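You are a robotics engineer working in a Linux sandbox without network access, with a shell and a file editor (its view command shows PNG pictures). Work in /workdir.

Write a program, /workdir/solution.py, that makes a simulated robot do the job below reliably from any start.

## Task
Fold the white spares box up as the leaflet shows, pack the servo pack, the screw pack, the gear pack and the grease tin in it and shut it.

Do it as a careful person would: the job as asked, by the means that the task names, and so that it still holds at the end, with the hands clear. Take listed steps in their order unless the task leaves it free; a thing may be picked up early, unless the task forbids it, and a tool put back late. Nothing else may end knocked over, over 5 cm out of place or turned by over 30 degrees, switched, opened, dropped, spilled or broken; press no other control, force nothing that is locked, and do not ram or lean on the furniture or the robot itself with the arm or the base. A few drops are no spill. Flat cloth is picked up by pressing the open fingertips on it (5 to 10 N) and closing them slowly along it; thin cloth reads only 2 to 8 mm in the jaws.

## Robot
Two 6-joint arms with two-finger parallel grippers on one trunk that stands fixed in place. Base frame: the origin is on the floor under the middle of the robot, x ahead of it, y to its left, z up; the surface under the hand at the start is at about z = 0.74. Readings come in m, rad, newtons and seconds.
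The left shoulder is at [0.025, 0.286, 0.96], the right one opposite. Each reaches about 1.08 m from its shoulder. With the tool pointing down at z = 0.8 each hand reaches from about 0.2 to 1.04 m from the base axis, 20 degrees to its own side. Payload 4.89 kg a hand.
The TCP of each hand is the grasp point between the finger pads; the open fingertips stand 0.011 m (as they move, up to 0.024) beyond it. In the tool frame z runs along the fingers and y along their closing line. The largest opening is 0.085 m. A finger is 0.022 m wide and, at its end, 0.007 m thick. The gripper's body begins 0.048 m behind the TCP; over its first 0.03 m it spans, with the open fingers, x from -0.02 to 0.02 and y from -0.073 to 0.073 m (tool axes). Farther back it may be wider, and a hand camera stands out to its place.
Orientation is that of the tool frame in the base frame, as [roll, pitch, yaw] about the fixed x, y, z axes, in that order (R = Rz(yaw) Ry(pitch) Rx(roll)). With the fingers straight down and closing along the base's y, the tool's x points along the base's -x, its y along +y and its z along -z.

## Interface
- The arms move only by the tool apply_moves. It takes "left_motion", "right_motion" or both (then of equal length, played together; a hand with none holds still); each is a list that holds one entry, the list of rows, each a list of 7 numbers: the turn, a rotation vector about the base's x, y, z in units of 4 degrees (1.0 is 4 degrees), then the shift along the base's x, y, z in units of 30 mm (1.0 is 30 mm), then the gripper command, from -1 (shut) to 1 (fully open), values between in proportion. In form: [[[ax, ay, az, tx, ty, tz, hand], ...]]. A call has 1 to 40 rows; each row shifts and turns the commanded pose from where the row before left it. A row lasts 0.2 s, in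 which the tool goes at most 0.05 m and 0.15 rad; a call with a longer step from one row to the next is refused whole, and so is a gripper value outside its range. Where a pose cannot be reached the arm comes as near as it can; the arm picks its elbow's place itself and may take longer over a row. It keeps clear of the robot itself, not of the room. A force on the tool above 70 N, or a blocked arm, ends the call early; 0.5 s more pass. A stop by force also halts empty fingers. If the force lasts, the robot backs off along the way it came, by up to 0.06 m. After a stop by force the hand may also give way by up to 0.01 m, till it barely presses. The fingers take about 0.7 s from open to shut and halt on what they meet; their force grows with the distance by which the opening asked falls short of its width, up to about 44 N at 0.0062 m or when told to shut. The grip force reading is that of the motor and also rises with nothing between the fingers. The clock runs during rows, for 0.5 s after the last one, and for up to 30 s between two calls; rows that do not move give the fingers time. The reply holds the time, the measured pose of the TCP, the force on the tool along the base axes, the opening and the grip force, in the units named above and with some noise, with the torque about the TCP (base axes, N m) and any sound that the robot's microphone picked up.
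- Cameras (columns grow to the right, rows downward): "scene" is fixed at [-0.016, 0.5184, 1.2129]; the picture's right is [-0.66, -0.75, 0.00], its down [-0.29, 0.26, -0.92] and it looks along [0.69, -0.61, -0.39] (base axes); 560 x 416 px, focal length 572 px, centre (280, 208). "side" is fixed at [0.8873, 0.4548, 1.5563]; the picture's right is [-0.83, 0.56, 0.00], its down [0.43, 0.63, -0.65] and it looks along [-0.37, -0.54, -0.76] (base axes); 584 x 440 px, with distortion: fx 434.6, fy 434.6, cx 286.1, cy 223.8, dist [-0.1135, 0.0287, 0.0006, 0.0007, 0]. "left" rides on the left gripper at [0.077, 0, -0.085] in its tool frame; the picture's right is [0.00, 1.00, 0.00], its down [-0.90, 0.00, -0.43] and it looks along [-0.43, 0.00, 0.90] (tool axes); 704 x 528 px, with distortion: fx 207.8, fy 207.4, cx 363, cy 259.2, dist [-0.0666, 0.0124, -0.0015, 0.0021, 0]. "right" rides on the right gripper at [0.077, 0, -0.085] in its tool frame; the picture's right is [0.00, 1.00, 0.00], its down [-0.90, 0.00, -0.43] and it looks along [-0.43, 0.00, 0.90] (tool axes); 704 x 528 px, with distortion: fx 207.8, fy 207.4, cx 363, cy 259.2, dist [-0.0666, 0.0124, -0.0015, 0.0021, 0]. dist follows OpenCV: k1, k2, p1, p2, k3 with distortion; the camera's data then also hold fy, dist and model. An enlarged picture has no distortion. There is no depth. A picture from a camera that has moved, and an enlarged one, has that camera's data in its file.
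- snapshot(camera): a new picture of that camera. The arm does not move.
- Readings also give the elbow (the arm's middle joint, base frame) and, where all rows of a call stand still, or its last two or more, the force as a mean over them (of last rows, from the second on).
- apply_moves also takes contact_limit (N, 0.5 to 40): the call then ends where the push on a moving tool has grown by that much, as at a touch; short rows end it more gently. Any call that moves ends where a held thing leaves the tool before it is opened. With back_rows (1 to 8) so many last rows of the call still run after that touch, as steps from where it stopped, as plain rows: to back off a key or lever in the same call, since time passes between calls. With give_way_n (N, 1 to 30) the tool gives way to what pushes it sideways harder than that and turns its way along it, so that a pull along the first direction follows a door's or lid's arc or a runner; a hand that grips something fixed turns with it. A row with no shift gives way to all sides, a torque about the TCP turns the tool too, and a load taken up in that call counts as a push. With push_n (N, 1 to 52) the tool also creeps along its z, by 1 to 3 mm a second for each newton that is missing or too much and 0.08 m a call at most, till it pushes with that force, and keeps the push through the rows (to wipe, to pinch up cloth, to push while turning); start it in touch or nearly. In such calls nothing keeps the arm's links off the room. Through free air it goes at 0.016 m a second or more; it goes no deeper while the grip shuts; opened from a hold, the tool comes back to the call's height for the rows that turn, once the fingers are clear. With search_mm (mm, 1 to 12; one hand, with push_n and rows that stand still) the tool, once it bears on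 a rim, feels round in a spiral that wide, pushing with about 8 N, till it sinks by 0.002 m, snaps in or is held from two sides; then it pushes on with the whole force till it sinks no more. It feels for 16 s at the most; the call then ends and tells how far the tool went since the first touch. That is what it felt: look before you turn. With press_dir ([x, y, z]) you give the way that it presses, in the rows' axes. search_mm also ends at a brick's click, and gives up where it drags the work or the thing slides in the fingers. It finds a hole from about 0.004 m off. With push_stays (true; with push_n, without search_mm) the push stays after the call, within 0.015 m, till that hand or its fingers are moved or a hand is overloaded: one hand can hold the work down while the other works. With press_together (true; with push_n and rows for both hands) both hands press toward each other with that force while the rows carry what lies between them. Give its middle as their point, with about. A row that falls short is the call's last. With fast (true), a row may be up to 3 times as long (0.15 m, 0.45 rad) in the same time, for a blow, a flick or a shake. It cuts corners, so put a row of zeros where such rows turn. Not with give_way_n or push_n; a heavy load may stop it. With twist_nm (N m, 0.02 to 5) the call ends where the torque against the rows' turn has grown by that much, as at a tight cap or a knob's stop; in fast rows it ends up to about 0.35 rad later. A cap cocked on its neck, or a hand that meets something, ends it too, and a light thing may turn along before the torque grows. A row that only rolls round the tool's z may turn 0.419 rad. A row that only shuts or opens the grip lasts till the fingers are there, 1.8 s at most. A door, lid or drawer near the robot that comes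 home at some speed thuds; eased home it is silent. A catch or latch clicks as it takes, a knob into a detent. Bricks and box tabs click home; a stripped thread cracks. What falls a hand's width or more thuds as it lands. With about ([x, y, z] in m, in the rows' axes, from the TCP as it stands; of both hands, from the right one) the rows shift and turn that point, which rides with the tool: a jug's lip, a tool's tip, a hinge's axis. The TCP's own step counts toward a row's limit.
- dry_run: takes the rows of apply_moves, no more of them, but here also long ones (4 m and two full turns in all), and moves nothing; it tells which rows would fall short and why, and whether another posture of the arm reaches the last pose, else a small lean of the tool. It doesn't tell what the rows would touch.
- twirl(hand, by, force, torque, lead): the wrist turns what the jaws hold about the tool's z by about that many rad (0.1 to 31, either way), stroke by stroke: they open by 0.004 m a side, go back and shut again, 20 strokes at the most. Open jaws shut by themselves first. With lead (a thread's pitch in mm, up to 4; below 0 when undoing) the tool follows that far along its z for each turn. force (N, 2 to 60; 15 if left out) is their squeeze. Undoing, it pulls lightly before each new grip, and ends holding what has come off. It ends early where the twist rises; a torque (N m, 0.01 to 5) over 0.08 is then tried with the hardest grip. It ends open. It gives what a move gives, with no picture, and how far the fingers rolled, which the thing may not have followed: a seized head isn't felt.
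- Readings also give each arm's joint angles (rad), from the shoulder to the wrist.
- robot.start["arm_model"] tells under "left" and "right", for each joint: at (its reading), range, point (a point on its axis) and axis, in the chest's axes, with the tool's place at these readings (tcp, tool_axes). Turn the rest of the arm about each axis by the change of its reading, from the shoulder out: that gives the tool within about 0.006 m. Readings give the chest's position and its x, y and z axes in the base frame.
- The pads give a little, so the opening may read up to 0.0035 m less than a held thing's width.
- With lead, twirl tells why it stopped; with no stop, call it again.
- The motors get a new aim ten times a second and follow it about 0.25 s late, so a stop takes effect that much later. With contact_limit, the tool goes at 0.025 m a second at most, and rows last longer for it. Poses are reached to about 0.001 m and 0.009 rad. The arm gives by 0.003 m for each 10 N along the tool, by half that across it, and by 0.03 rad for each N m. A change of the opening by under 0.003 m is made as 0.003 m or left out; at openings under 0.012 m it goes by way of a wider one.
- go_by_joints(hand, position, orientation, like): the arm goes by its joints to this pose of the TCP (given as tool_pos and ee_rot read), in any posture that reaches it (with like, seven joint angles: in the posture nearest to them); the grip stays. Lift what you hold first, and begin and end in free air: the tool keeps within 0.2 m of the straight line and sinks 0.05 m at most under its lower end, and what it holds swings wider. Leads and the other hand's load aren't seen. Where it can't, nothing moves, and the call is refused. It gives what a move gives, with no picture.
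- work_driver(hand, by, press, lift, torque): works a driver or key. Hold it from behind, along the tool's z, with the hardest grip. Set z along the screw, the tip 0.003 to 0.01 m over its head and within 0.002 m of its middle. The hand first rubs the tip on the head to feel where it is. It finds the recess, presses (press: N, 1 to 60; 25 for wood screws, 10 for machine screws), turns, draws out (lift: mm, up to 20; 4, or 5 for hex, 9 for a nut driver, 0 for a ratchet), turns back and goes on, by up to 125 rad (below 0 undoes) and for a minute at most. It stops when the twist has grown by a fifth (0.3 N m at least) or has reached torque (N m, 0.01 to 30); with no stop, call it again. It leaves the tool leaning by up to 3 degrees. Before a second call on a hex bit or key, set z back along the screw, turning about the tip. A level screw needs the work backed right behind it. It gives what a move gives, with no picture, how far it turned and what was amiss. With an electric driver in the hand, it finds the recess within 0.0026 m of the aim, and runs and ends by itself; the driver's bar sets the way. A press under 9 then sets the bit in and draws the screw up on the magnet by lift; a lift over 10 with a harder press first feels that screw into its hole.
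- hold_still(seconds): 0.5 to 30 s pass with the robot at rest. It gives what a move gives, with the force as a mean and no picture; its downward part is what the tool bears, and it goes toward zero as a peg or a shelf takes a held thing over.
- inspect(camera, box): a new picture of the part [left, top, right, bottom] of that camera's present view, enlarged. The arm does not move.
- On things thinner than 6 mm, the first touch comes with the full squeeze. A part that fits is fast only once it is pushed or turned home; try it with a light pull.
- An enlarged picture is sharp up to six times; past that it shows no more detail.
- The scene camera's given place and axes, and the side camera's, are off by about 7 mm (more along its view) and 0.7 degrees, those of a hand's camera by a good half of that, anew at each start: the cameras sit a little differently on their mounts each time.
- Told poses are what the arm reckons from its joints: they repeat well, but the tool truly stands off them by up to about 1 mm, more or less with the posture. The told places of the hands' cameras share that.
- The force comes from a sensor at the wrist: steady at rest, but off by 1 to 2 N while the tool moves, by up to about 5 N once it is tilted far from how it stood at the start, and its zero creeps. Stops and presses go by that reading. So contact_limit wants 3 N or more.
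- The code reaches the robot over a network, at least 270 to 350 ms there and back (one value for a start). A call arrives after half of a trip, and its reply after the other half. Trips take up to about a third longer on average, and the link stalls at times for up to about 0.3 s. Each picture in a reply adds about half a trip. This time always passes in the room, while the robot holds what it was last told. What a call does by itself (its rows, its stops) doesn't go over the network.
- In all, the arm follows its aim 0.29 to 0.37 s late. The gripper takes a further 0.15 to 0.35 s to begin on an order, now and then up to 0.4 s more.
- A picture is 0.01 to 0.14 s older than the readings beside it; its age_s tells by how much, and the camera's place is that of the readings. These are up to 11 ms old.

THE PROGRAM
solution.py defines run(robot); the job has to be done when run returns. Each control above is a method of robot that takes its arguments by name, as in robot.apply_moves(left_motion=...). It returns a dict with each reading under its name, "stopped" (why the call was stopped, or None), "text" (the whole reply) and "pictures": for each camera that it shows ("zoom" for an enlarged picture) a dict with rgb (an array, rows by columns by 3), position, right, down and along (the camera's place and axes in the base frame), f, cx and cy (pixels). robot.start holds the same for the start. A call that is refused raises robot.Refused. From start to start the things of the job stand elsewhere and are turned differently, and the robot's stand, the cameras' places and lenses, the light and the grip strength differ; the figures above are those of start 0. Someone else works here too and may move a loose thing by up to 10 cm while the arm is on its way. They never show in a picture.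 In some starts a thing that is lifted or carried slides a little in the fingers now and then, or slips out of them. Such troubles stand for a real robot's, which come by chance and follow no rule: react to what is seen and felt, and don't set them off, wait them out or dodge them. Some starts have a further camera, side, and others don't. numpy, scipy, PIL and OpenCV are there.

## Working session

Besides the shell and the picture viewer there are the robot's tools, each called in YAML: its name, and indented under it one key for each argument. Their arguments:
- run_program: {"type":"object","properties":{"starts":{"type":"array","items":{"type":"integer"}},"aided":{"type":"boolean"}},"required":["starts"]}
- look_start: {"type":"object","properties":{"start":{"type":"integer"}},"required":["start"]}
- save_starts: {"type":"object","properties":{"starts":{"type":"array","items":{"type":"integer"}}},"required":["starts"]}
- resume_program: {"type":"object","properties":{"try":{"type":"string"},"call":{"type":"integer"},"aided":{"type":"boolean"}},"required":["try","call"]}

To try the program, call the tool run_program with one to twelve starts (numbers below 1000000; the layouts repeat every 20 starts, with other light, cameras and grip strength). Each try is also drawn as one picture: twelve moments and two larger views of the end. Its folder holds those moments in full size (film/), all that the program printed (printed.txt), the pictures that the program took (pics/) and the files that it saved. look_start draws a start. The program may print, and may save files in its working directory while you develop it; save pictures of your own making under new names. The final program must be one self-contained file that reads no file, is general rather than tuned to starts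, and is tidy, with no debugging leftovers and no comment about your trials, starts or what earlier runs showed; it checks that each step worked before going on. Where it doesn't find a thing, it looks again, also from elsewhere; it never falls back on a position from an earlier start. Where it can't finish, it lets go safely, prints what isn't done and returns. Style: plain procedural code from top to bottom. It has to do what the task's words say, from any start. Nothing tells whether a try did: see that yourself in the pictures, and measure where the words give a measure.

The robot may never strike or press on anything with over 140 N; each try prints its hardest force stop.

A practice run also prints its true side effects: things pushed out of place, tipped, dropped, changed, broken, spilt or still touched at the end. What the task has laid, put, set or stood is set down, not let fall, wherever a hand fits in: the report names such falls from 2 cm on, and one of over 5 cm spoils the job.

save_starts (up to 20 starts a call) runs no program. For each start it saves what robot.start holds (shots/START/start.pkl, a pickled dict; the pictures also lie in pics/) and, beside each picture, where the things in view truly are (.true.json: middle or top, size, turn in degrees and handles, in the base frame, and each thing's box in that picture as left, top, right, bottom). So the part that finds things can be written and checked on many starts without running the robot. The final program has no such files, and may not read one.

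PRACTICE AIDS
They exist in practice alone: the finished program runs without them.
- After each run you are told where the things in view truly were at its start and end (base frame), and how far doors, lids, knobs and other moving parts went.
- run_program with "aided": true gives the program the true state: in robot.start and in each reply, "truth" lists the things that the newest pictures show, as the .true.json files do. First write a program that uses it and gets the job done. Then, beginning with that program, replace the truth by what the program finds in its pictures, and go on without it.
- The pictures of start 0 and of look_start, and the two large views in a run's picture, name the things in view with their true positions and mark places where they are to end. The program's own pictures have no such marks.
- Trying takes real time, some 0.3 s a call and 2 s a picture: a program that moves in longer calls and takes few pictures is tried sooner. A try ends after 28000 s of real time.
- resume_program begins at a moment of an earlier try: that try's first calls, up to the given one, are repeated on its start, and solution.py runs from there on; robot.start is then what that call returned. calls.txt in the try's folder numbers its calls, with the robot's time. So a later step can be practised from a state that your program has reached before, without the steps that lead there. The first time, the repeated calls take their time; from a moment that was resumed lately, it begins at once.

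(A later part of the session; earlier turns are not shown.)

View /workdir/m_scene.png

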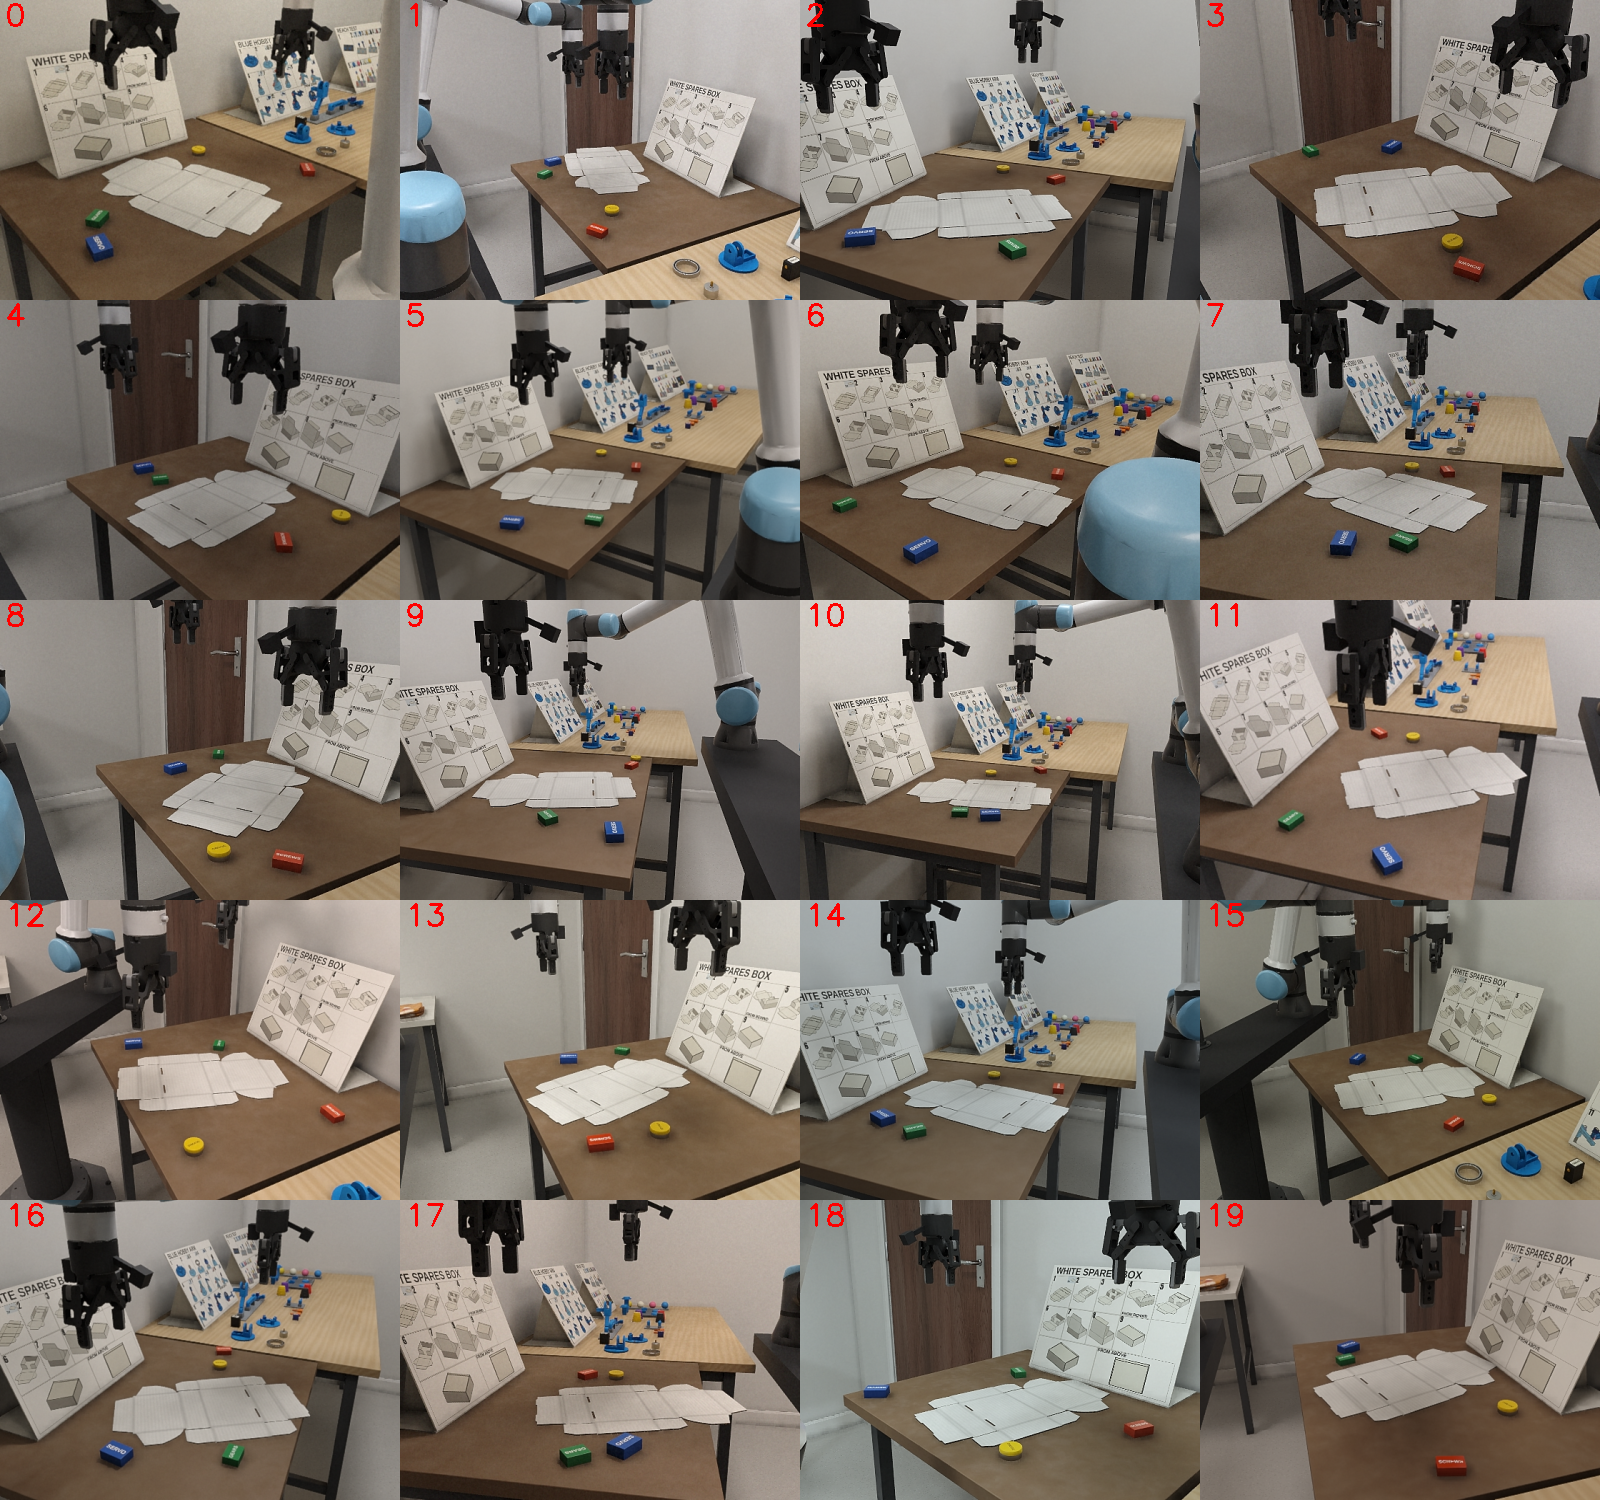

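```bash
cd /workdir; cat > solution.py <<'E'
import numpy as np, cv2
def run(robot):
    r=robot.inspect(camera='scene', box=[30,120,210,300])
    for b in ([40,130,130,200],[110,130,200,200],[30,180,130,260],[100,180,200,260]):
        robot.inspect(camera='scene', box=b)
    print(r['text'])
    print(robot.start['truth'])
E
python3 - <<'E'
import json,glob
T={}
for i in [1,16,2,4,6,5,3,11]:
  T={}
  for f in glob.glob(f'/workdir/shots/{i}/pics/*.true.json'):
    for t in json.load(open(f))['things']: T[t['name']]=t
  print(i)
  for n,t in T.items():
    if ('white' in n and i in (1,16)) or 'leaflet' in n: print('  ',{k:v for k,v in t.items() if k!='box'})
E
```

```text
1
   {'name': 'white spares box', 'centre': [0.705, 0.225, 0.741], 'size': [0.163, 0.123, 0.003], 'yaw': 162.0, 'tilt': 0, 'foot_top_z': [0.74, 0.743]}
   {'name': 'white spares box inside', 'top': [0.705, 0.223, 0.743], 'size': [0.136, 0.086], 'yaw': 162.0}
   {'name': 'white spares box right front ear', 'centre': [0.631, 0.342, 0.741], 'handles': [[0.643, 0.362, 0.741]], 'moves': 'turns', 'axis': [0.95, -0.31, 0.0], 'pivot': [0.622, 0.314, 0.741], 'now': -0.0, 'shut_open': [90.0, 0.0]}
   {'name': 'white spares box inner wall', 'centre': [0.751, 0.362, 0.741], 'handles': [[0.756, 0.378, 0.741]], 'moves': 'turns', 'axis': [0.95, -0.31, 0.0], 'pivot': [0.743, 0.338, 0.741], 'now': -0.0, 'shut_open': [90.0, 0.0]}
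   {'name': 'white spares box wall top', 'centre': [0.742, 0.335, 0.741], 'moves': 'turns', 'axis': [0.95, -0.31, 0.0], 'pivot': [0.741, 0.332, 0.741], 'now': -0.0, 'shut_open': [90.0, 0.0]}
   {'name': 'white spares box front wall', 'centre': [0.733, 0.308, 0.741], 'moves': 'turns', 'axis': [0.95, -0.31, 0.0], 'pivot': [0.725, 0.283, 0.741], 'now': -0.0, 'shut_open': [90.0, 0.0]}
   {'name': 'white spares box right side', 'centre': [0.604, 0.259, 0.741], 'moves': 'turns', 'axis': [0.31, 0.95, 0.0], 'pivot': [0.628, 0.251, 0.741], 'now': -0.0, 'shut_open': [90.0, 0.0]}
   {'name': 'white spares box left front ear', 'centre': [0.835, 0.274, 0.741], 'handles': [[0.832, 0.299, 0.741]], 'moves': 'turns', 'axis': [0.95, -0.31, 0.0], 'pivot': [0.826, 0.246, 0.741], 'now': -0.0, 'shut_open': [90.0, 0.0]}
   {'name': 'white spares box lid flap', 'centre': [0.628, -0.009, 0.741], 'handles': [[0.623, -0.022, 0.741]], 'moves': 'turns', 'axis': [-0.95, 0.31, 0.0], 'pivot': [0.634, 0.011, 0.741], 'now': 0.0, 'shut_open': [90.0, 0.0]}
   {'name': 'white spares box right back ear', 'centre': [0.577, 0.176, 0.741], 'handles': [[0.574, 0.154, 0.741]], 'moves': 'turns', 'axis': [-0.95, 0.31, 0.0], 'pivot': [0.585, 0.204, 0.741], 'now': 0.0, 'shut_open': [90.0, 0.0]}
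   {'name': 'white spares box left side', 'centre': [0.807, 0.191, 0.741], 'moves': 'turns', 'axis': [-0.31, -0.95, 0.0], 'pivot': [0.783, 0.199, 0.741], 'now': -0.0, 'shut_open': [90.0, 0.0]}
   {'name': 'white spares box back wall', 'centre': [0.678, 0.142, 0.741], 'moves': 'turns', 'axis': [-0.95, 0.31, 0.0], 'pivot': [0.686, 0.166, 0.741], 'now': -0.0, 'shut_open': [90.0, 0.0]}
16
   {'name': 'white spares box', 'centre': [0.573, 0.023, 0.741], 'size': [0.163, 0.123, 0.003], 'yaw': -58.0, 'tilt': 0, 'foot_top_z': [0.74, 0.743]}
   {'name': 'white spares box inside', 'top': [0.575, 0.024, 0.743], 'size': [0.136, 0.086], 'yaw': -58.0}
   {'name': 'white spares box left lid wing', 'centre': [0.67, 0.194, 0.741], 'handles': [[0.672, 0.215, 0.741]], 'moves': 'turns', 'axis': [0.85, 0.52, 0.0], 'pivot': [0.677, 0.177, 0.741], 'now': 0.0, 'shut_open': [90.0, 0.0]}
   {'name': 'white spares box right front ear', 'centre': [0.555, -0.114, 0.741], 'handles': [[0.533, -0.123, 0.741]], 'moves': 'turns', 'axis': [-0.52, 0.85, 0.0], 'pivot': [0.58, -0.1, 0.741], 'now': -0.0, 'shut_open': [90.0, 0.0]}
   {'name': 'white spares box lid flap', 'centre': [0.783, 0.152, 0.741], 'handles': [[0.795, 0.159, 0.741]], 'moves': 'turns', 'axis': [0.52, -0.85, 0.0], 'pivot': [0.765, 0.141, 0.741], 'now': 0.0, 'shut_open': [90.0, 0.0]}
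   {'name': 'white spares box lid', 'centre': [0.717, 0.111, 0.741], 'moves': 'turns', 'axis': [0.52, -0.85, 0.0], 'pivot': [0.669, 0.082, 0.741], 'now': -0.0, 'shut_open': [90.0, 0.0]}
   {'name': 'white spares box right side', 'centre': [0.629, -0.069, 0.741], 'moves': 'turns', 'axis': [-0.85, -0.52, 0.0], 'pivot': [0.616, -0.047, 0.741], 'now': -0.0, 'shut_open': [90.0, 0.0]}
   {'name': 'white spares box left back ear', 'centre': [0.591, 0.159, 0.741], 'handles': [[0.615, 0.162, 0.741]], 'moves': 'turns', 'axis': [0.52, -0.85, 0.0], 'pivot': [0.566, 0.145, 0.741], 'now': 0.0, 'shut_open': [90.0, 0.0]}
   {'name': 'white spares box wall top', 'centre': [0.474, -0.038, 0.741], 'moves': 'turns', 'axis': [-0.52, 0.85, 0.0], 'pivot': [0.477, -0.036, 0.741], 'now': -0.0, 'shut_open': [90.0, 0.0]}
   {'name': 'white spares box inner wall', 'centre': [0.45, -0.053, 0.741], 'handles': [[0.436, -0.062, 0.741]], 'moves': 'turns', 'axis': [-0.52, 0.85, 0.0], 'pivot': [0.472, -0.04, 0.741], 'now': -0.0, 'shut_open': [90.0, 0.0]}
   {'name': 'white spares box front wall', 'centre': [0.499, -0.023, 0.741], 'moves': 'turns', 'axis': [-0.52, 0.85, 0.0], 'pivot': [0.521, -0.01, 0.741], 'now': -0.0, 'shut_open': [90.0, 0.0]}
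   {'name': 'white spares box back wall', 'centre': [0.648, 0.068, 0.741], 'moves': 'turns', 'axis': [0.52, -0.85, 0.0], 'pivot': [0.626, 0.055, 0.741], 'now': -0.0, 'shut_open': [90.0, 0.0]}
2
   {'name': 'box leaflet', 'centre': [0.9, 0.148, 0.883], 'size': [0.42, 0.145, 0.287], 'yaw': -85.0, 'tilt': 0, 'foot_top_z': [0.74, 1.027]}
4
6
   {'name': 'box leaflet', 'centre': [0.914, -0.01, 0.883], 'size': [0.42, 0.145, 0.287], 'yaw': -91.0, 'tilt': 0, 'foot_top_z': [0.74, 1.027]}
5
3
11
```

look_start:
  start: 13

```text
time_s: 0.0
left_tool_pos: [0.5524, 0.2869, 1.0124]
left_ee_rot: [-3.141, 0.0, 3.141]
left_force: [0.0, 0.0, 0.0]
left_torque: [0.0, 0.0, 0.0]
left_finger_gap: 0.0852
left_finger_force: 0.0
left_joint angles: [-0.002, 0.052, 0.0, 1.855, 1.908, 1.571, -0.002]
left_elbow: [0.0819, 0.413, 1.3841]
right_tool_pos: [0.6551, -0.2636, 1.061]
right_ee_rot: [3.14, 0.0, 3.142]
right_force: [0.0, 0.0, 0.0]
right_torque: [0.0, 0.0, 0.0]
right_finger_gap: 0.0852
right_finger_force: 0.0
right_joint angles: [0.037, 0.272, 0.0, 1.47, 1.74, 1.569, 0.037]
right_elbow: [0.1743, -0.409, 1.3689]
chest position: [-0.0001, 0.0, 0.96]
chest axes: [[1.0, 0.0004, 0.0], [-0.0004, 1.0, 0.0], [0.0, 0.0, 1.0]]
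pictures: runs/002_start13/pics/000_scene.png, runs/002_start13/pics/000_right.png, runs/002_start13/pics/000_left.png, runs/002_start13/pics/000_side.png
```

```bash
cd /workdir; cat > solution.py <<'E'
import numpy as np, cv2
def run(robot):
    r=robot.inspect(camera='scene', box=[370,80,560,310])
    print(r['text'])
    for b in ([380,110,470,180],[440,110,530,190],[480,120,560,200],[380,150,460,220],[430,160,530,240],[380,200,540,300]):
        robot.inspect(camera='scene', box=b)
    r=robot.inspect(camera='scene', box=[170,200,450,350])
    print(robot.start['truth'])
E
```

```text
(no output)
```

View /workdir/runs/002_start13/pics/000_scene.png

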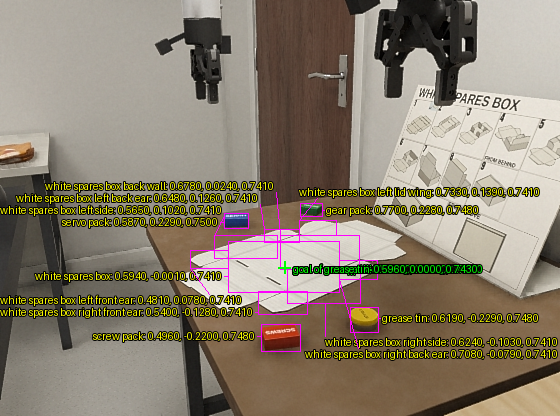

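View /workdir/shots/19/pics/000_scene.png

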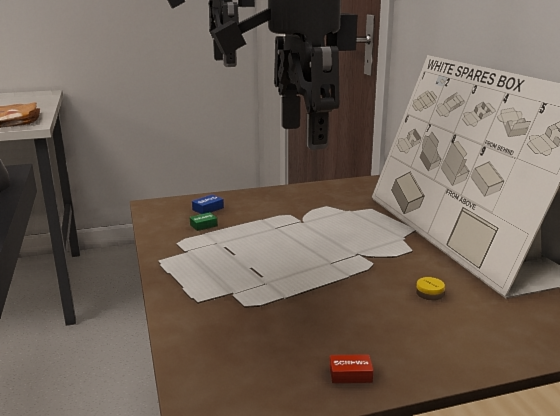

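```bash
cd /workdir; cat > solution.py <<'E'
import numpy as np, cv2
from scipy.spatial.transform import Rotation as Rot
def pose(r,h): return np.array(r[h+'_tool_pos']), Rot.from_euler('xyz',r[h+'_ee_rot'])
def goto(robot,r,h,p,R,g=1):
    p0,R0=pose(r,h); d=np.array(p)-p0; w=(R*R0.inv()).as_rotvec()
    n=int(max(np.linalg.norm(d)/0.04,np.linalg.norm(w)/0.12))+1
    rows=[list(np.degrees(w)/4/n)+list(d/0.03/n)+[g]]*n
    r=robot.apply_moves(**{h+'_motion':[rows]}); print(r['text']); return r
def run(robot):
    r=robot.start
    D=Rot.from_euler('xyz',[np.pi,0,np.pi])
    # camera on the far side so that the fingers are at the bottom
    r=goto(robot,r,'right',[0.55,-0.4,1.05],D)
    r=goto(robot,r,'left',[0.55,0.015,0.95],D,-1)
    robot.snapshot(camera='left')
    robot.inspect(camera='left', box=[200,50,520,370])
    r=goto(robot,r,'left',[0.72,-0.01,1.07],Rot.from_euler('y',-50,degrees=True)*D,1)
    robot.snapshot(camera='left')
    robot.inspect(camera='left', box=[200,130,520,370])
    robot.inspect(camera='scene', box=[20,90,230,320])
    for b in ([20,105,120,175],[80,100,180,170],[130,100,230,170],[30,160,130,230],[90,150,190,220],[50,200,230,320]):
        robot.inspect(camera='scene', box=b)
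E
```

```text
(no output)
```

run_program:
  starts: [6]
  aided: true

```text
start 6: the program ran to its end; ended at 12 s after 14 calls; force stops 0; side effects: none; picture: runs/003_start6/film.png
truly, at the start (base frame, m): white spares box middle [0.518, 0.015, 0.741], turned -84.0 degrees; servo pack middle [0.478, 0.298, 0.75], turned -94.0 degrees; white spares box inside top [0.52, 0.016, 0.743], turned -84.0 degrees; screw pack middle [0.461, -0.191, 0.748], turned -69.0 degrees; gear pack middle [0.756, 0.278, 0.748], turned 91.0 degrees; grease tin middle [0.619, -0.185, 0.748], turned -33.0 degrees; white spares box right lid wing middle [0.7, -0.061, 0.741], turned to 0.0 degrees (shut 90.0, open 0.0); white spares box right back ear middle [0.616, -0.081, 0.741], turned to 0.0 degrees (shut 90.0, open 0.0); white spares box right side middle [0.53, -0.091, 0.741], turned to -0.0 degrees (shut 90.0, open 0.0); box leaflet middle [0.914, -0.01, 0.883], turned -91.0 degrees; white spares box lid middle [0.686, 0.034, 0.741], turned to -0.0 degrees (shut 90.0, open 0.0); white spares box back wall middle [0.605, 0.025, 0.741], turned to -0.0 degrees (shut 90.0, open 0.0); white spares box lid flap middle [0.763, 0.043, 0.741], turned to 0.0 degrees (shut 90.0, open 0.0); white spares box left side middle [0.506, 0.122, 0.741], turned to -0.0 degrees (shut 90.0, open 0.0); white spares box left back ear middle [0.593, 0.131, 0.741], turned to 0.0 degrees (shut 90.0, open 0.0); white spares box right front ear middle [0.443, -0.101, 0.741], turned to -0.0 degrees (shut 90.0, open 0.0)
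truly, at the end (base frame, m): white spares box middle [0.518, 0.015, 0.741], turned -84.0 degrees; servo pack middle [0.478, 0.298, 0.75], turned -94.0 degrees; white spares box inside top [0.52, 0.016, 0.743], turned -84.0 degrees; screw pack middle [0.461, -0.191, 0.748], turned -69.0 degrees; gear pack middle [0.756, 0.278, 0.748], turned 91.0 degrees; grease tin middle [0.619, -0.185, 0.748], turned -33.0 degrees; box leaflet middle [0.914, -0.01, 0.883], turned -91.0 degrees; ring bearing middle [0.5, -0.435, 0.745], turned -90.0 degrees; turntable middle [0.62, -0.465, 0.766], turned -90.0 degrees; base motor middle [0.49, -0.52, 0.755], turned -90.0 degrees; white spares box right lid wing middle [0.7, -0.061, 0.741], turned to 0.0 degrees (shut 90.0, open 0.0); white spares box lid middle [0.686, 0.034, 0.741], turned to -0.0 degrees (shut 90.0, open 0.0); white spares box lid flap middle [0.763, 0.043, 0.741], turned to 0.0 degrees (shut 90.0, open 0.0); white spares box back wall middle [0.605, 0.025, 0.741], turned to -0.0 degrees (shut 90.0, open 0.0); white spares box right back ear middle [0.616, -0.081, 0.741], turned to 0.0 degrees (shut 90.0, open 0.0); large servo middle [0.675, -0.555, 0.76], turned -90.0 degrees
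truly, parts that move: white spares box right lid wing turns from 90 (shut) to 0 (open) degrees: 0 at the start, 0 to 0 on the way, 0 at the end; white spares box right back ear turns from 90 (shut) to 0 (open) degrees: 0 at the start, 0 to 0 on the way, 0 at the end; white spares box right side turns from 90 (shut) to 0 (open) degrees: -0 at the start, -0 to -0 on the way, -0 at the end; white spares box lid turns from 90 (shut) to 0 (open) degrees: -0 at the start, -0 to -0 on the way, -0 at the end; white spares box back wall turns from 90 (shut) to 0 (open) degrees: -0 at the start, -0 to -0 on the way, -0 at the end; white spares box lid flap turns from 90 (shut) to 0 (open) degrees: 0 at the start, 0 to 0 on the way, 0 at the end; white spares box left side turns from 90 (shut) to 0 (open) degrees: -0 at the start, -0 to -0 on the way, -0 at the end; white spares box left back ear turns from 90 (shut) to 0 (open) degrees: 0 at the start, 0 to 0 on the way, 0 at the end
time_s: 2.2
left_tool_pos: [0.5024, 0.249, 1.0589]
left_ee_rot: [3.141, 0.002, -3.141]
left_force: [0.1, 0.0, -0.2]
left_torque: [-0.02, 0.0, 0.0]
left_finger_gap: 0.0852
left_finger_force: 0.1
left_joint angles: [0.082, -0.066, 0.0, 1.852, 1.785, 1.571, 0.082]
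left_elbow: [0.0311, 0.415, 1.3842]
right_tool_pos: [0.5501, -0.4004, 1.0501]
right_ee_rot: [3.138, 0.004, -3.14]
right_force: [0.8, 0.6, 0.0]
right_torque: [-0.08, 0.11, 0.0]
right_finger_gap: 0.0852
right_finger_force: 0.0
right_joint angles: [-0.239, -0.023, 0.0, 1.833, 1.812, 1.567, -0.239]
right_elbow: [0.0519, -0.4109, 1.3849]
right joints allow a turn about the tool's z of: [3.142, -2.793]
chest position: [0.0, -0.0, 0.9601]
chest axes: [[1.0, -0.0001, 0.0], [0.0001, 1.0, 0.0001], [0.0, -0.0001, 1.0]]
time_s: 4.7
left_tool_pos: [0.5496, 0.0152, 0.9496]
left_ee_rot: [3.14, 0.003, -3.14]
left_force: [-0.2, 0.5, 0.2]
left_torque: [-0.07, -0.04, -0.01]
left_finger_gap: 0.0
left_finger_force: 22.5
left_joint angles: [0.48, 0.394, 0.0, 1.6, 1.995, 1.574, 0.482]
left_elbow: [0.2021, 0.3381, 1.3518]
right_tool_pos: [0.5504, -0.4001, 1.0501]
right_ee_rot: [-3.142, 0.002, -3.14]
right_force: [0.2, 0.4, -0.1]
right_torque: [-0.04, 0.04, 0.0]
right_finger_gap: 0.0852
right_finger_force: 0.0
right_joint angles: [-0.236, -0.021, 0.0, 1.831, 1.81, 1.571, -0.237]
right_elbow: [0.0531, -0.4109, 1.3849]
left joints allow a turn about the tool's z of: [3.491, -2.443]
chest position: [0.0, 0.0001, 0.9601]
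chest axes: [[1.0, -0.0001, 0.0], [0.0001, 1.0, 0.0], [0.0, 0.0, 1.0]]
time_s: 8.1
left_tool_pos: [0.7203, -0.0099, 1.0705]
left_ee_rot: [-3.14, 0.869, -3.141]
left_force: [-0.2, -3.1, -2.5]
left_torque: [0.25, -0.31, 0.28]
left_finger_gap: 0.0852
left_finger_force: 0.1
left_joint angles: [0.524, 0.508, 0.0, 1.529, 2.834, 1.962, 0.358]
left_elbow: [0.2359, 0.31, 1.3309]
right_tool_pos: [0.5504, -0.4, 1.0501]
right_ee_rot: [-3.142, 0.002, -3.14]
right_force: [0.2, 0.5, 0.4]
right_torque: [-0.06, 0.03, 0.0]
right_finger_gap: 0.0852
right_finger_force: 0.0
right_joint angles: [-0.236, -0.021, 0.0, 1.831, 1.81, 1.571, -0.237]
right_elbow: [0.0531, -0.4109, 1.3849]
left joints allow a turn about the tool's z of: [3.316, -2.618]
chest position: [0.0, 0.0001, 0.9601]
chest axes: [[1.0, 0.0, 0.0], [0.0, 1.0, 0.0], [0.0, 0.0, 1.0]]
```

```bash
cd /workdir; ls runs/003_start6 runs/003_start6/pics; cat runs/003_start6/calls.txt | cut -c1-200; python3 -c "
import cv2,glob
for f in sorted(glob.glob('runs/003_start6/pics/*.png')): print(f, cv2.imread(f).shape)"
```

```text
runs/003_start6:
calls.txt
film
film.png
pics
printed.txt
solution.py

runs/003_start6/pics:
000_left.json
000_left.png
000_right.json
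000_right.png
000_scene.json
000_scene.png
000_side.json
000_side.png
003_left.json
003_left.png
004_zoom.json
004_zoom.png
007_left.json
007_left.png
008_zoom.json
008_zoom.png
009_zoom.json
009_zoom.png
010_zoom.json
010_zoom.png
011_zoom.json
011_zoom.png
012_zoom.json
012_zoom.png
014_zoom.json
014_zoom.png
015_zoom.json
015_zoom.png
016_zoom.json
016_zoom.png
1 2.2 s apply_moves
2 4.7 s apply_moves
3 5.0 s snapshot
4 5.4 s inspect
5 8.1 s apply_moves
6 8.4 s snapshot
7 8.8 s inspect
8 9.3 s inspect
9 9.7 s inspect
10 10.1 s inspect
11 10.6 s inspect
12 11.0 s inspect
13 11.4 s inspect
14 11.8 s inspect
runs/003_start6/pics/000_left.png (528, 704, 3)
runs/003_start6/pics/000_right.png (528, 704, 3)
runs/003_start6/pics/000_scene.png (416, 560, 3)
runs/003_start6/pics/000_side.png (440, 584, 3)
runs/003_start6/pics/003_left.png (528, 704, 3)
runs/003_start6/pics/004_zoom.png (525, 704, 3)
runs/003_start6/pics/007_left.png (528, 704, 3)
runs/003_start6/pics/008_zoom.png (525, 704, 3)
runs/003_start6/pics/009_zoom.png (416, 560, 3)
runs/003_start6/pics/010_zoom.png (416, 560, 3)
runs/003_start6/pics/011_zoom.png (416, 560, 3)
runs/003_start6/pics/012_zoom.png (416, 560, 3)
runs/003_start6/pics/014_zoom.png (416, 560, 3)
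runs/003_start6/pics/015_zoom.png (416, 560, 3)
runs/003_start6/pics/016_zoom.png (416, 560, 3)
```

View /workdir/runs/003_start6/pics/008_zoom.png

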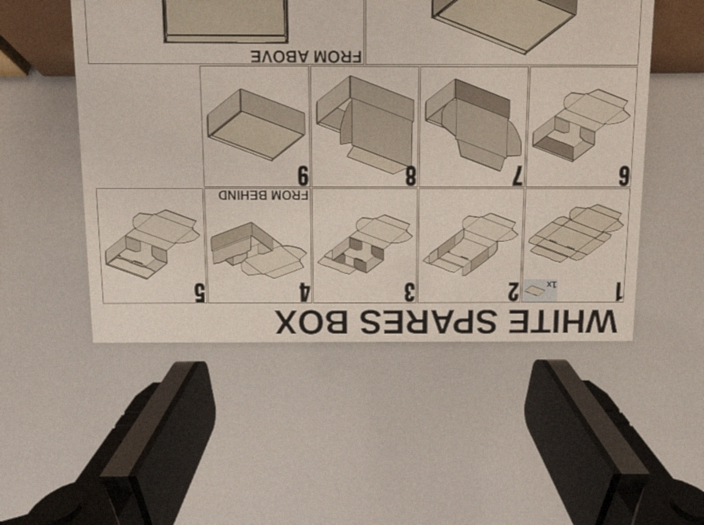

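View /workdir/runs/003_start6/pics/004_zoom.png

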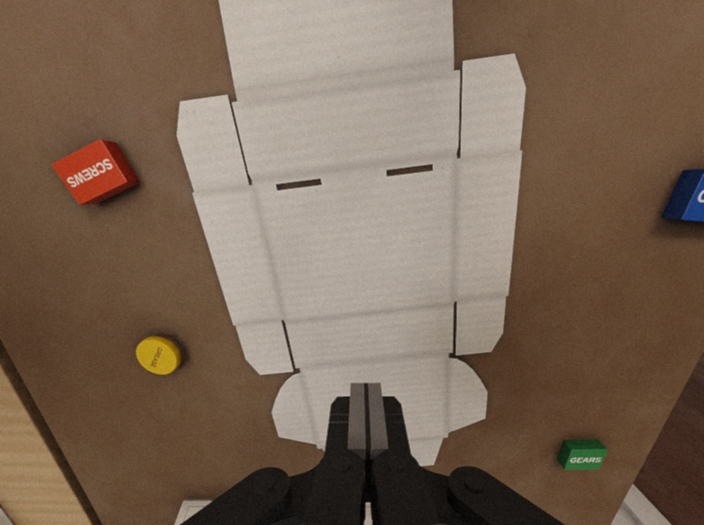

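```bash
cd /workdir; python3 -c "
import cv2,glob,numpy as np
fs=[f'runs/003_start6/pics/{i:03d}_zoom.png' for i in (10,11,12,14,15,16)]
ims=[cv2.imread(f) for f in fs]
cv2.imwrite('m.png',np.vstack([np.hstack(ims[:3]),np.hstack(ims[3:])]))"
```

```text
(no output)
```

View /workdir/m.png

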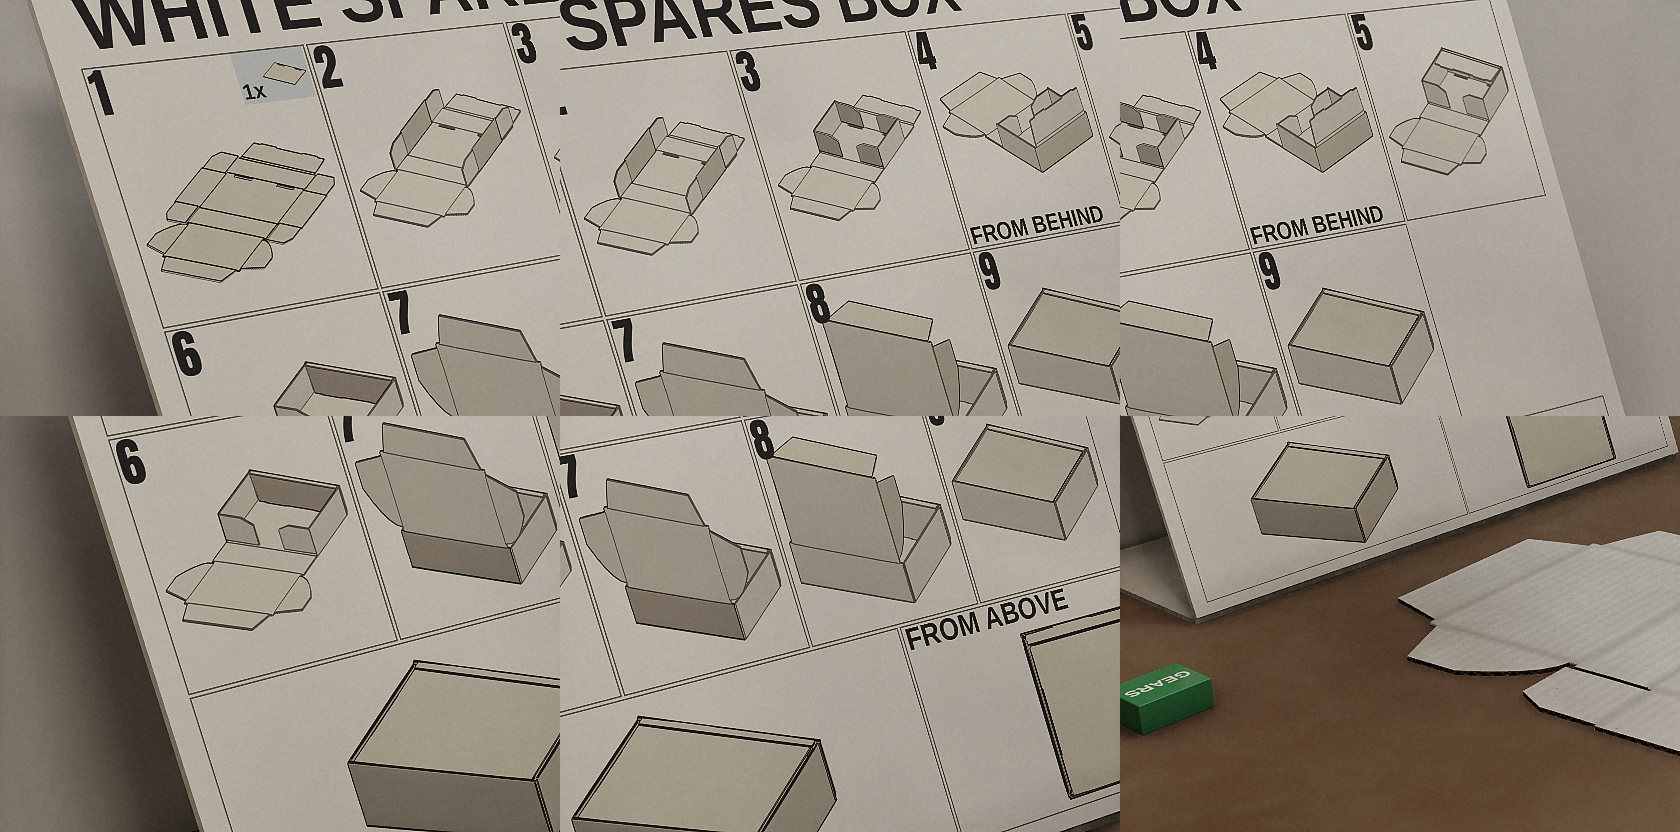

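```bash
mkdir -p /workdir/dev; cd /workdir; cat > dev/lib.py <<'E'
import numpy as np, cv2, json
from scipy.spatial.transform import Rotation as Rot, Slerp
np.set_printoptions(precision=4, suppress=True, linewidth=200)
S = {}
def init(robot):
    S['robot']=robot; S['r']=robot.start; S['truth']={}
    S['cmd']={h:meas(h) for h in ('left','right')}
    S['grip']={h:float(np.clip(robot.start[h+'_finger_gap']/0.0425-1,-1,1)) for h in ('left','right')}
    note(robot.start)
def note(r):
    S['r']=r
    for t in r.get('truth',[]) or []: S['truth'][t['name'].replace('white spares box ','')]=t
    return r
def meas(h):
    r=S['r']; return np.array(r[h+'_tool_pos']), Rot.from_euler('xyz',r[h+'_ee_rot'])
def set_box(c,yaw):
    S['c']=np.array([c[0],c[1],0.74]); S['B']=Rot.from_euler('z',yaw,degrees=True)
def box_truth():
    t=S['truth']['white spares box']; set_box(t['centre'],t['yaw'])
def W(p): return S['c']+S['B'].apply(np.array(p,float)/1000)
def Bx(p): return S['B'].inv().apply(np.array(p)-S['c'])*1000
def ori(cam, lean=0, lean_az=None):
    """fingers down, camera toward azimuth cam (box frame); the wrist leans by lean degrees toward azimuth lean_az"""
    a=np.radians(cam); x=np.array([np.cos(a),np.sin(a),0]); z=np.array([0,0,-1.])
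    R=Rot.from_matrix(np.column_stack([x,np.cross(z,x),z]))
    b=np.radians(cam if lean_az is None else lean_az)
    return S['B']*Rot.from_rotvec(np.radians(lean)*np.array([-np.sin(b),np.cos(b),0]))*R
def reach(gap):
    y=37-(85.4-gap)/2
    return 11+np.sqrt(57.5**2-y*y)-44
def tip(p,R,gap=0,off=(0,0,0)):
    """pose with the tool point (off from the middle of the fingertips' ends, mm) at box point p"""
    return W(p)-R.apply((np.array(off,float)+[0,0,reach(gap)])/1000), R, gap/42.5-1
def tip_now(h,off=(0,0,0)):
    p,R=meas(h); return Bx(p+R.apply((np.array(off,float)+[0,0,reach(S['r'][h+'_finger_gap']*1000)])/1000))
def rows_for(paths,step,rstep):
    n=max(len(v) for v in paths.values()); rows={h:[] for h in paths}; cur={h:S['cmd'][h]+(S['grip'][h],) for h in paths}
    for i in range(n):
        k=1; seg={}
        for h,v in paths.items():
            p,R,g=v[min(i,len(v)-1)]; d=p-cur[h][0]; w=(R*cur[h][1].inv()).as_rotvec()
            k=max(k,int(np.ceil(max(np.linalg.norm(d)/step,np.linalg.norm(w)/rstep)))); seg[h]=(d,w,g,cur[h][2]); cur[h]=(p,R,g)
        for h,(d,w,g,g0) in seg.items():
            for j in range(k): rows[h].append([float(x) for x in np.r_[np.degrees(w)/4/k,d/0.03/k,np.clip(g,-1,1)]])
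    return rows,cur
def move(left=None,right=None,step=0.04,rstep=0.12,say=True,**kw):
    paths={h:(v if isinstance(v,list) else [v]) for h,v in (('left',left),('right',right)) if v is not None}
    rows,cur=rows_for(paths,step,rstep); n=len(next(iter(rows.values())))
    for i in range(0,n,40):
        r=note(S['robot'].apply_moves(**{h+'_motion':[v[i:i+40]] for h,v in rows.items()},**kw))
        if r['stopped']: break
    for h in paths:
        S['cmd'][h]=meas(h) if (r['stopped'] or 'push_n' in kw or 'give_way_n' in kw) else cur[h][:2]; S['grip'][h]=cur[h][2]
        if say:
            p,R=meas(h); e=S['B'].inv().apply(p-cur[h][0])*1000
            print(f"  t={r['time_s']} {h[0]} tip",tip_now(h).round(1),'err',e.round(1),'rot %.1f'%np.degrees((R*cur[h][1].inv()).magnitude()),'F',S['B'].inv().apply(r[h+'_force']).round(1),'gap %.1f'%(1000*r[h+'_finger_gap']),r['stopped'] or '')
    extra=[l for l in r['text'].split('\n') if not l.startswith(('left_','right_','chest','time_s','left joints','right joints','truth'))]
    if extra and say: print('  >>',' | '.join(extra)[:600])
    return r
def angles(tag=''):
    T=S['truth']; b=T['white spares box']
    print(tag,'box',b['centre'],b['yaw'],b.get('tilt'),{k:t['now'] for k,t in T.items() if 'now' in t})
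def snap(cam='side',tag=''):
    S['truth']={k:v for k,v in S['truth'].items() if k=='white spares box'}
    r=note(S['robot'].snapshot(camera=cam)); angles(tag); return r
def project(pic,P):
    d=np.atleast_2d(P)-pic['position']; x=d@pic['right']/(d@pic['along']); y=d@pic['down']/(d@pic['along'])
    if 'dist' in pic:
        k1,k2,p1,p2,k3=pic['dist']; r2=x*x+y*y; k=1+k1*r2+k2*r2*r2+k3*r2**3
        x,y=x*k+2*p1*x*y+p2*(r2+2*x*x), y*k+p1*(r2+2*y*y)+2*p2*x*y
    return np.c_[pic['cx']+pic['f']*x,pic['cy']+pic.get('fy',pic['f'])*y]
def zoom(cam,p=(0,0,30),half=150,tag=''):
    S.setdefault('cams',{})
    if cam not in S['cams']:
        S['cams'][cam]=S['robot'].start['pictures'][cam] if cam in S['robot'].start.get('pictures',{}) else S['robot'].snapshot(camera=cam)['pictures'][cam]
    pic=S['cams'][cam]; P=W(p); u,v=project(pic,P)[0]; s=half/1000*pic['f']/np.linalg.norm(P-pic['position'])
    h,w=pic['rgb'].shape[:2]
    S['truth']={k:v for k,v in S['truth'].items() if k=='white spares box'}
    r=note(S['robot'].inspect(camera=cam,box=[int(max(0,u-s)),int(max(0,v-.75*s)),int(min(w,u+s)),int(min(h,v+.75*s))])); angles(tag); return r
E
cat > dev/e1.py <<'E'
def run(robot):
    init(robot); box_truth(); angles('start')
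    Rr=ori(0,25); Rl=ori(180,0)
    move(right=tip([40,0,60],Rr),left=tip([-150,0,60],Rl))
    move(right=tip([40,0,10],Rr,off=(11,0,0)),left=tip([-150,0,8],Rl))
    r=move(right=tip([40,0,-5],Rr,off=(11,0,0)),contact_limit=8,step=0.002); print(r['text'])
    move(right=S['cmd']['right']+(-1,),push_n=15,push_stays=True,press_dir=[0,0,-1])
    move(left=tip([-150,0,-5],Rl),contact_limit=4,step=0.002)
    z=tip_now('left')[2]
    move(left=tip([-150,0,z+1.5],Rl))
    move(left=tip([-135,0,z+1.5],Rl),contact_limit=3,step=0.001)
    zoom('scene'); zoom('side')
    x=tip_now('left')[0]
    for a in (10,20,40):
        move(left=tip([x+51*(1-np.cos(np.radians(a))),0,z+1.5+51*np.sin(np.radians(a))*0.9],Rl),step=0.002); angles('no picture')
        zoom('side')
    print(S['r']['truth'])
E
cat > mk.sh <<'E'
#!/bin/bash
cd /workdir; cat "$@" > solution.py; python3 -m py_compile solution.py
E
chmod +x mk.sh; ./mk.sh dev/lib.py dev/e1.py
```

```text
(no output)
```

run_program:
  starts: [4]
  aided: true

```text
start 4: the program crashed; ended at 16 s after 9 calls; force stops 0; side effects: wb box is still touched; wb box left side is still touched; picture: runs/004_start4/film.png
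truly, at the start (base frame, m): white spares box middle [0.596, 0.05, 0.741], turned -87.0 degrees; servo pack middle [0.601, 0.328, 0.75], turned -13.0 degrees; white spares box inside top [0.598, 0.05, 0.743], turned -87.0 degrees; screw pack middle [0.611, -0.168, 0.748], turned -135.0 degrees; gear pack middle [0.594, 0.233, 0.748], turned -25.0 degrees; grease tin middle [0.792, -0.189, 0.748], turned -159.0 degrees; white spares box left front ear middle [0.504, 0.153, 0.741], turned to -0.0 degrees (shut 90.0, open 0.0); white spares box right front ear middle [0.514, -0.06, 0.741], turned to -0.0 degrees (shut 90.0, open 0.0); white spares box left side middle [0.592, 0.157, 0.741], turned to -0.0 degrees (shut 90.0, open 0.0); white spares box right side middle [0.601, -0.057, 0.741], turned to -0.0 degrees (shut 90.0, open 0.0); white spares box left back ear middle [0.678, 0.161, 0.741], turned to 0.0 degrees (shut 90.0, open 0.0); white spares box right back ear middle [0.688, -0.053, 0.741], turned to 0.0 degrees (shut 90.0, open 0.0); white spares box front wall middle [0.509, 0.046, 0.741], turned to -0.0 degrees (shut 90.0, open 0.0); white spares box wall top middle [0.48, 0.045, 0.741], turned to -0.0 degrees (shut 90.0, open 0.0); white spares box inner wall middle [0.452, 0.044, 0.741], turned to -0.0 degrees (shut 90.0, open 0.0); white spares box back wall middle [0.684, 0.054, 0.741], turned to -0.0 degrees (shut 90.0, open 0.0)
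truly, at the end (base frame, m): white spares box middle [0.597, 0.05, 0.741], turned -87.0 degrees; servo pack middle [0.601, 0.328, 0.75], turned -13.0 degrees; white spares box inside top [0.598, 0.05, 0.743], turned -87.0 degrees; screw pack middle [0.611, -0.168, 0.748], turned -135.0 degrees; gear pack middle [0.594, 0.233, 0.748], turned -25.0 degrees; grease tin middle [0.792, -0.189, 0.748], turned -159.0 degrees; white spares box left side middle [0.592, 0.157, 0.742], turned to 0.2 degrees (shut 90.0, open 0.0); white spares box right side middle [0.601, -0.057, 0.741], turned to 0.0 degrees (shut 90.0, open 0.0); white spares box left front ear middle [0.504, 0.153, 0.742], turned to -0.0 degrees (shut 90.0, open 0.0); white spares box left back ear middle [0.678, 0.161, 0.742], turned to 0.0 degrees (shut 90.0, open 0.0); white spares box back wall middle [0.684, 0.054, 0.741], turned to 0.0 degrees (shut 90.0, open 0.0); white spares box front wall middle [0.509, 0.046, 0.741], turned to 0.0 degrees (shut 90.0, open 0.0); white spares box right back ear middle [0.688, -0.053, 0.741], turned to 0.0 degrees (shut 90.0, open 0.0); white spares box right front ear middle [0.514, -0.06, 0.742], turned to 0.0 degrees (shut 90.0, open 0.0); white spares box wall top middle [0.481, 0.045, 0.742], turned to -0.0 degrees (shut 90.0, open 0.0); white spares box inner wall middle [0.452, 0.044, 0.742], turned to -0.0 degrees (shut 90.0, open 0.0)
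truly, parts that move: white spares box left front ear turns from 90 (shut) to 0 (open) degrees: -0 at the start, -0 to -0 on the way, -0 at the end; white spares box right front ear turns from 90 (shut) to 0 (open) degrees: -0 at the start, -0 to -0 on the way, 0 at the end; white spares box left side turns from 90 (shut) to 0 (open) degrees: -0 at the start, -0 to 0.2 on the way, 0.2 at the end; white spares box right side turns from 90 (shut) to 0 (open) degrees: -0 at the start, -0 to -0 on the way, 0 at the end; white spares box left back ear turns from 90 (shut) to 0 (open) degrees: 0 at the start, 0 to 0 on the way, 0 at the end; white spares box right back ear turns from 90 (shut) to 0 (open) degrees: 0 at the start, 0 to 0 on the way, 0 at the end; white spares box front wall turns from 90 (shut) to 0 (open) degrees: -0 at the start, -0 to -0 on the way, 0 at the end; white spares box wall top turns from 90 (shut) to 0 (open) degrees: -0 at the start, -0 to -0 on the way, -0 at the end
the tool's z of: [4.189, -1.745]
chest position: [-0.0001, -0.0, 0.96]
chest axes: [[1.0, 0.0, 0.0], [0.0, 1.0, 0.0], [0.0, 0.0, 1.0]]
stopped in row 7 (right hand): the force on the tool changed by as much as was asked; the commanded pose now lies on the row's line, as far along as the tool got
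  t=8.6 r tip [30.2  0.   6.9] err [ 0.1 -0.  -0.4] rot 0.1 F [ 0.4 -3.9 12.8] gap 0.0 
  t=10.8 l tip [-150.2   -1.5   -0.2] err [-0.3 -1.5  4.8] rot 0.3 F [-0.1  0.6  0.2] gap 0.0 stopped in row 7 (left hand): the force on the tool changed by as much as was asked; the commanded pose now lies on the row's line, as far along as the tool got
  >> stopped in row 7 (left hand): the force on the tool changed by as much as was asked; the commanded pose now lies on the row's line, as far along as the tool got
  t=12.0 l tip [-149.7    0.5    1.4] err [0.2 0.5 0.1] rot 0.3 F [-0.1  0.1  0.4] gap 0.0 
  t=14.6 l tip [-144.1    0.9    1.6] err [-9.2  0.8  0.3] rot 0.2 F [-1.7  0.8 -0.1] gap 0.0 stopped in row 9 (left hand): the force on the tool changed by as much as was asked; the commanded pose now lies on the row's line, as far along as the tool got
  >> stopped in row 9 (left hand): the force on the tool changed by as much as was asked; the commanded pose now lies on the row's line, as far along as the tool got
 box [0.597, 0.05, 0.741] -87.0 0 {'left side': 0.2, 'right side': 0.0, 'left front ear': -0.0, 'left back ear': 0.0, 'back wall': 0.0, 'front wall': 0.0, 'right back ear': 0.0, 'right front ear': 0.0, 'wall top': -0.0, 'inner wall': -0.0}
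 box [0.597, 0.05, 0.741] -87.0 0 {'left side': 0.2, 'right side': 0.0, 'left front ear': -0.0, 'left back ear': 0.0, 'back wall': 0.0, 'front wall': 0.0, 'right back ear': 0.0, 'right front ear': 0.0, 'wall top': -0.0, 'inner wall': -0.0}
Traceback (most recent call last):
  File "solution.py", line 92, in run
    x=tip_now('left')[0]
      ~~~~~~~^^^^^^^^
  File "solution.py", line 35, in tip_now
    p,R=meas(h); return Bx(p+R.apply((np.array(off,float)+[0,0,reach(S['r'][h+'_finger_gap']*1000)])/1000))
        ~~~~^^^
  File "solution.py", line 15, in meas
    r=S['r']; return np.array(r[h+'_tool_pos']), Rot.from_euler('xyz',r[h+'_ee_rot'])
                              ~^^^^^^^^^^^^^^^
KeyError: 'left_tool_pos'
```

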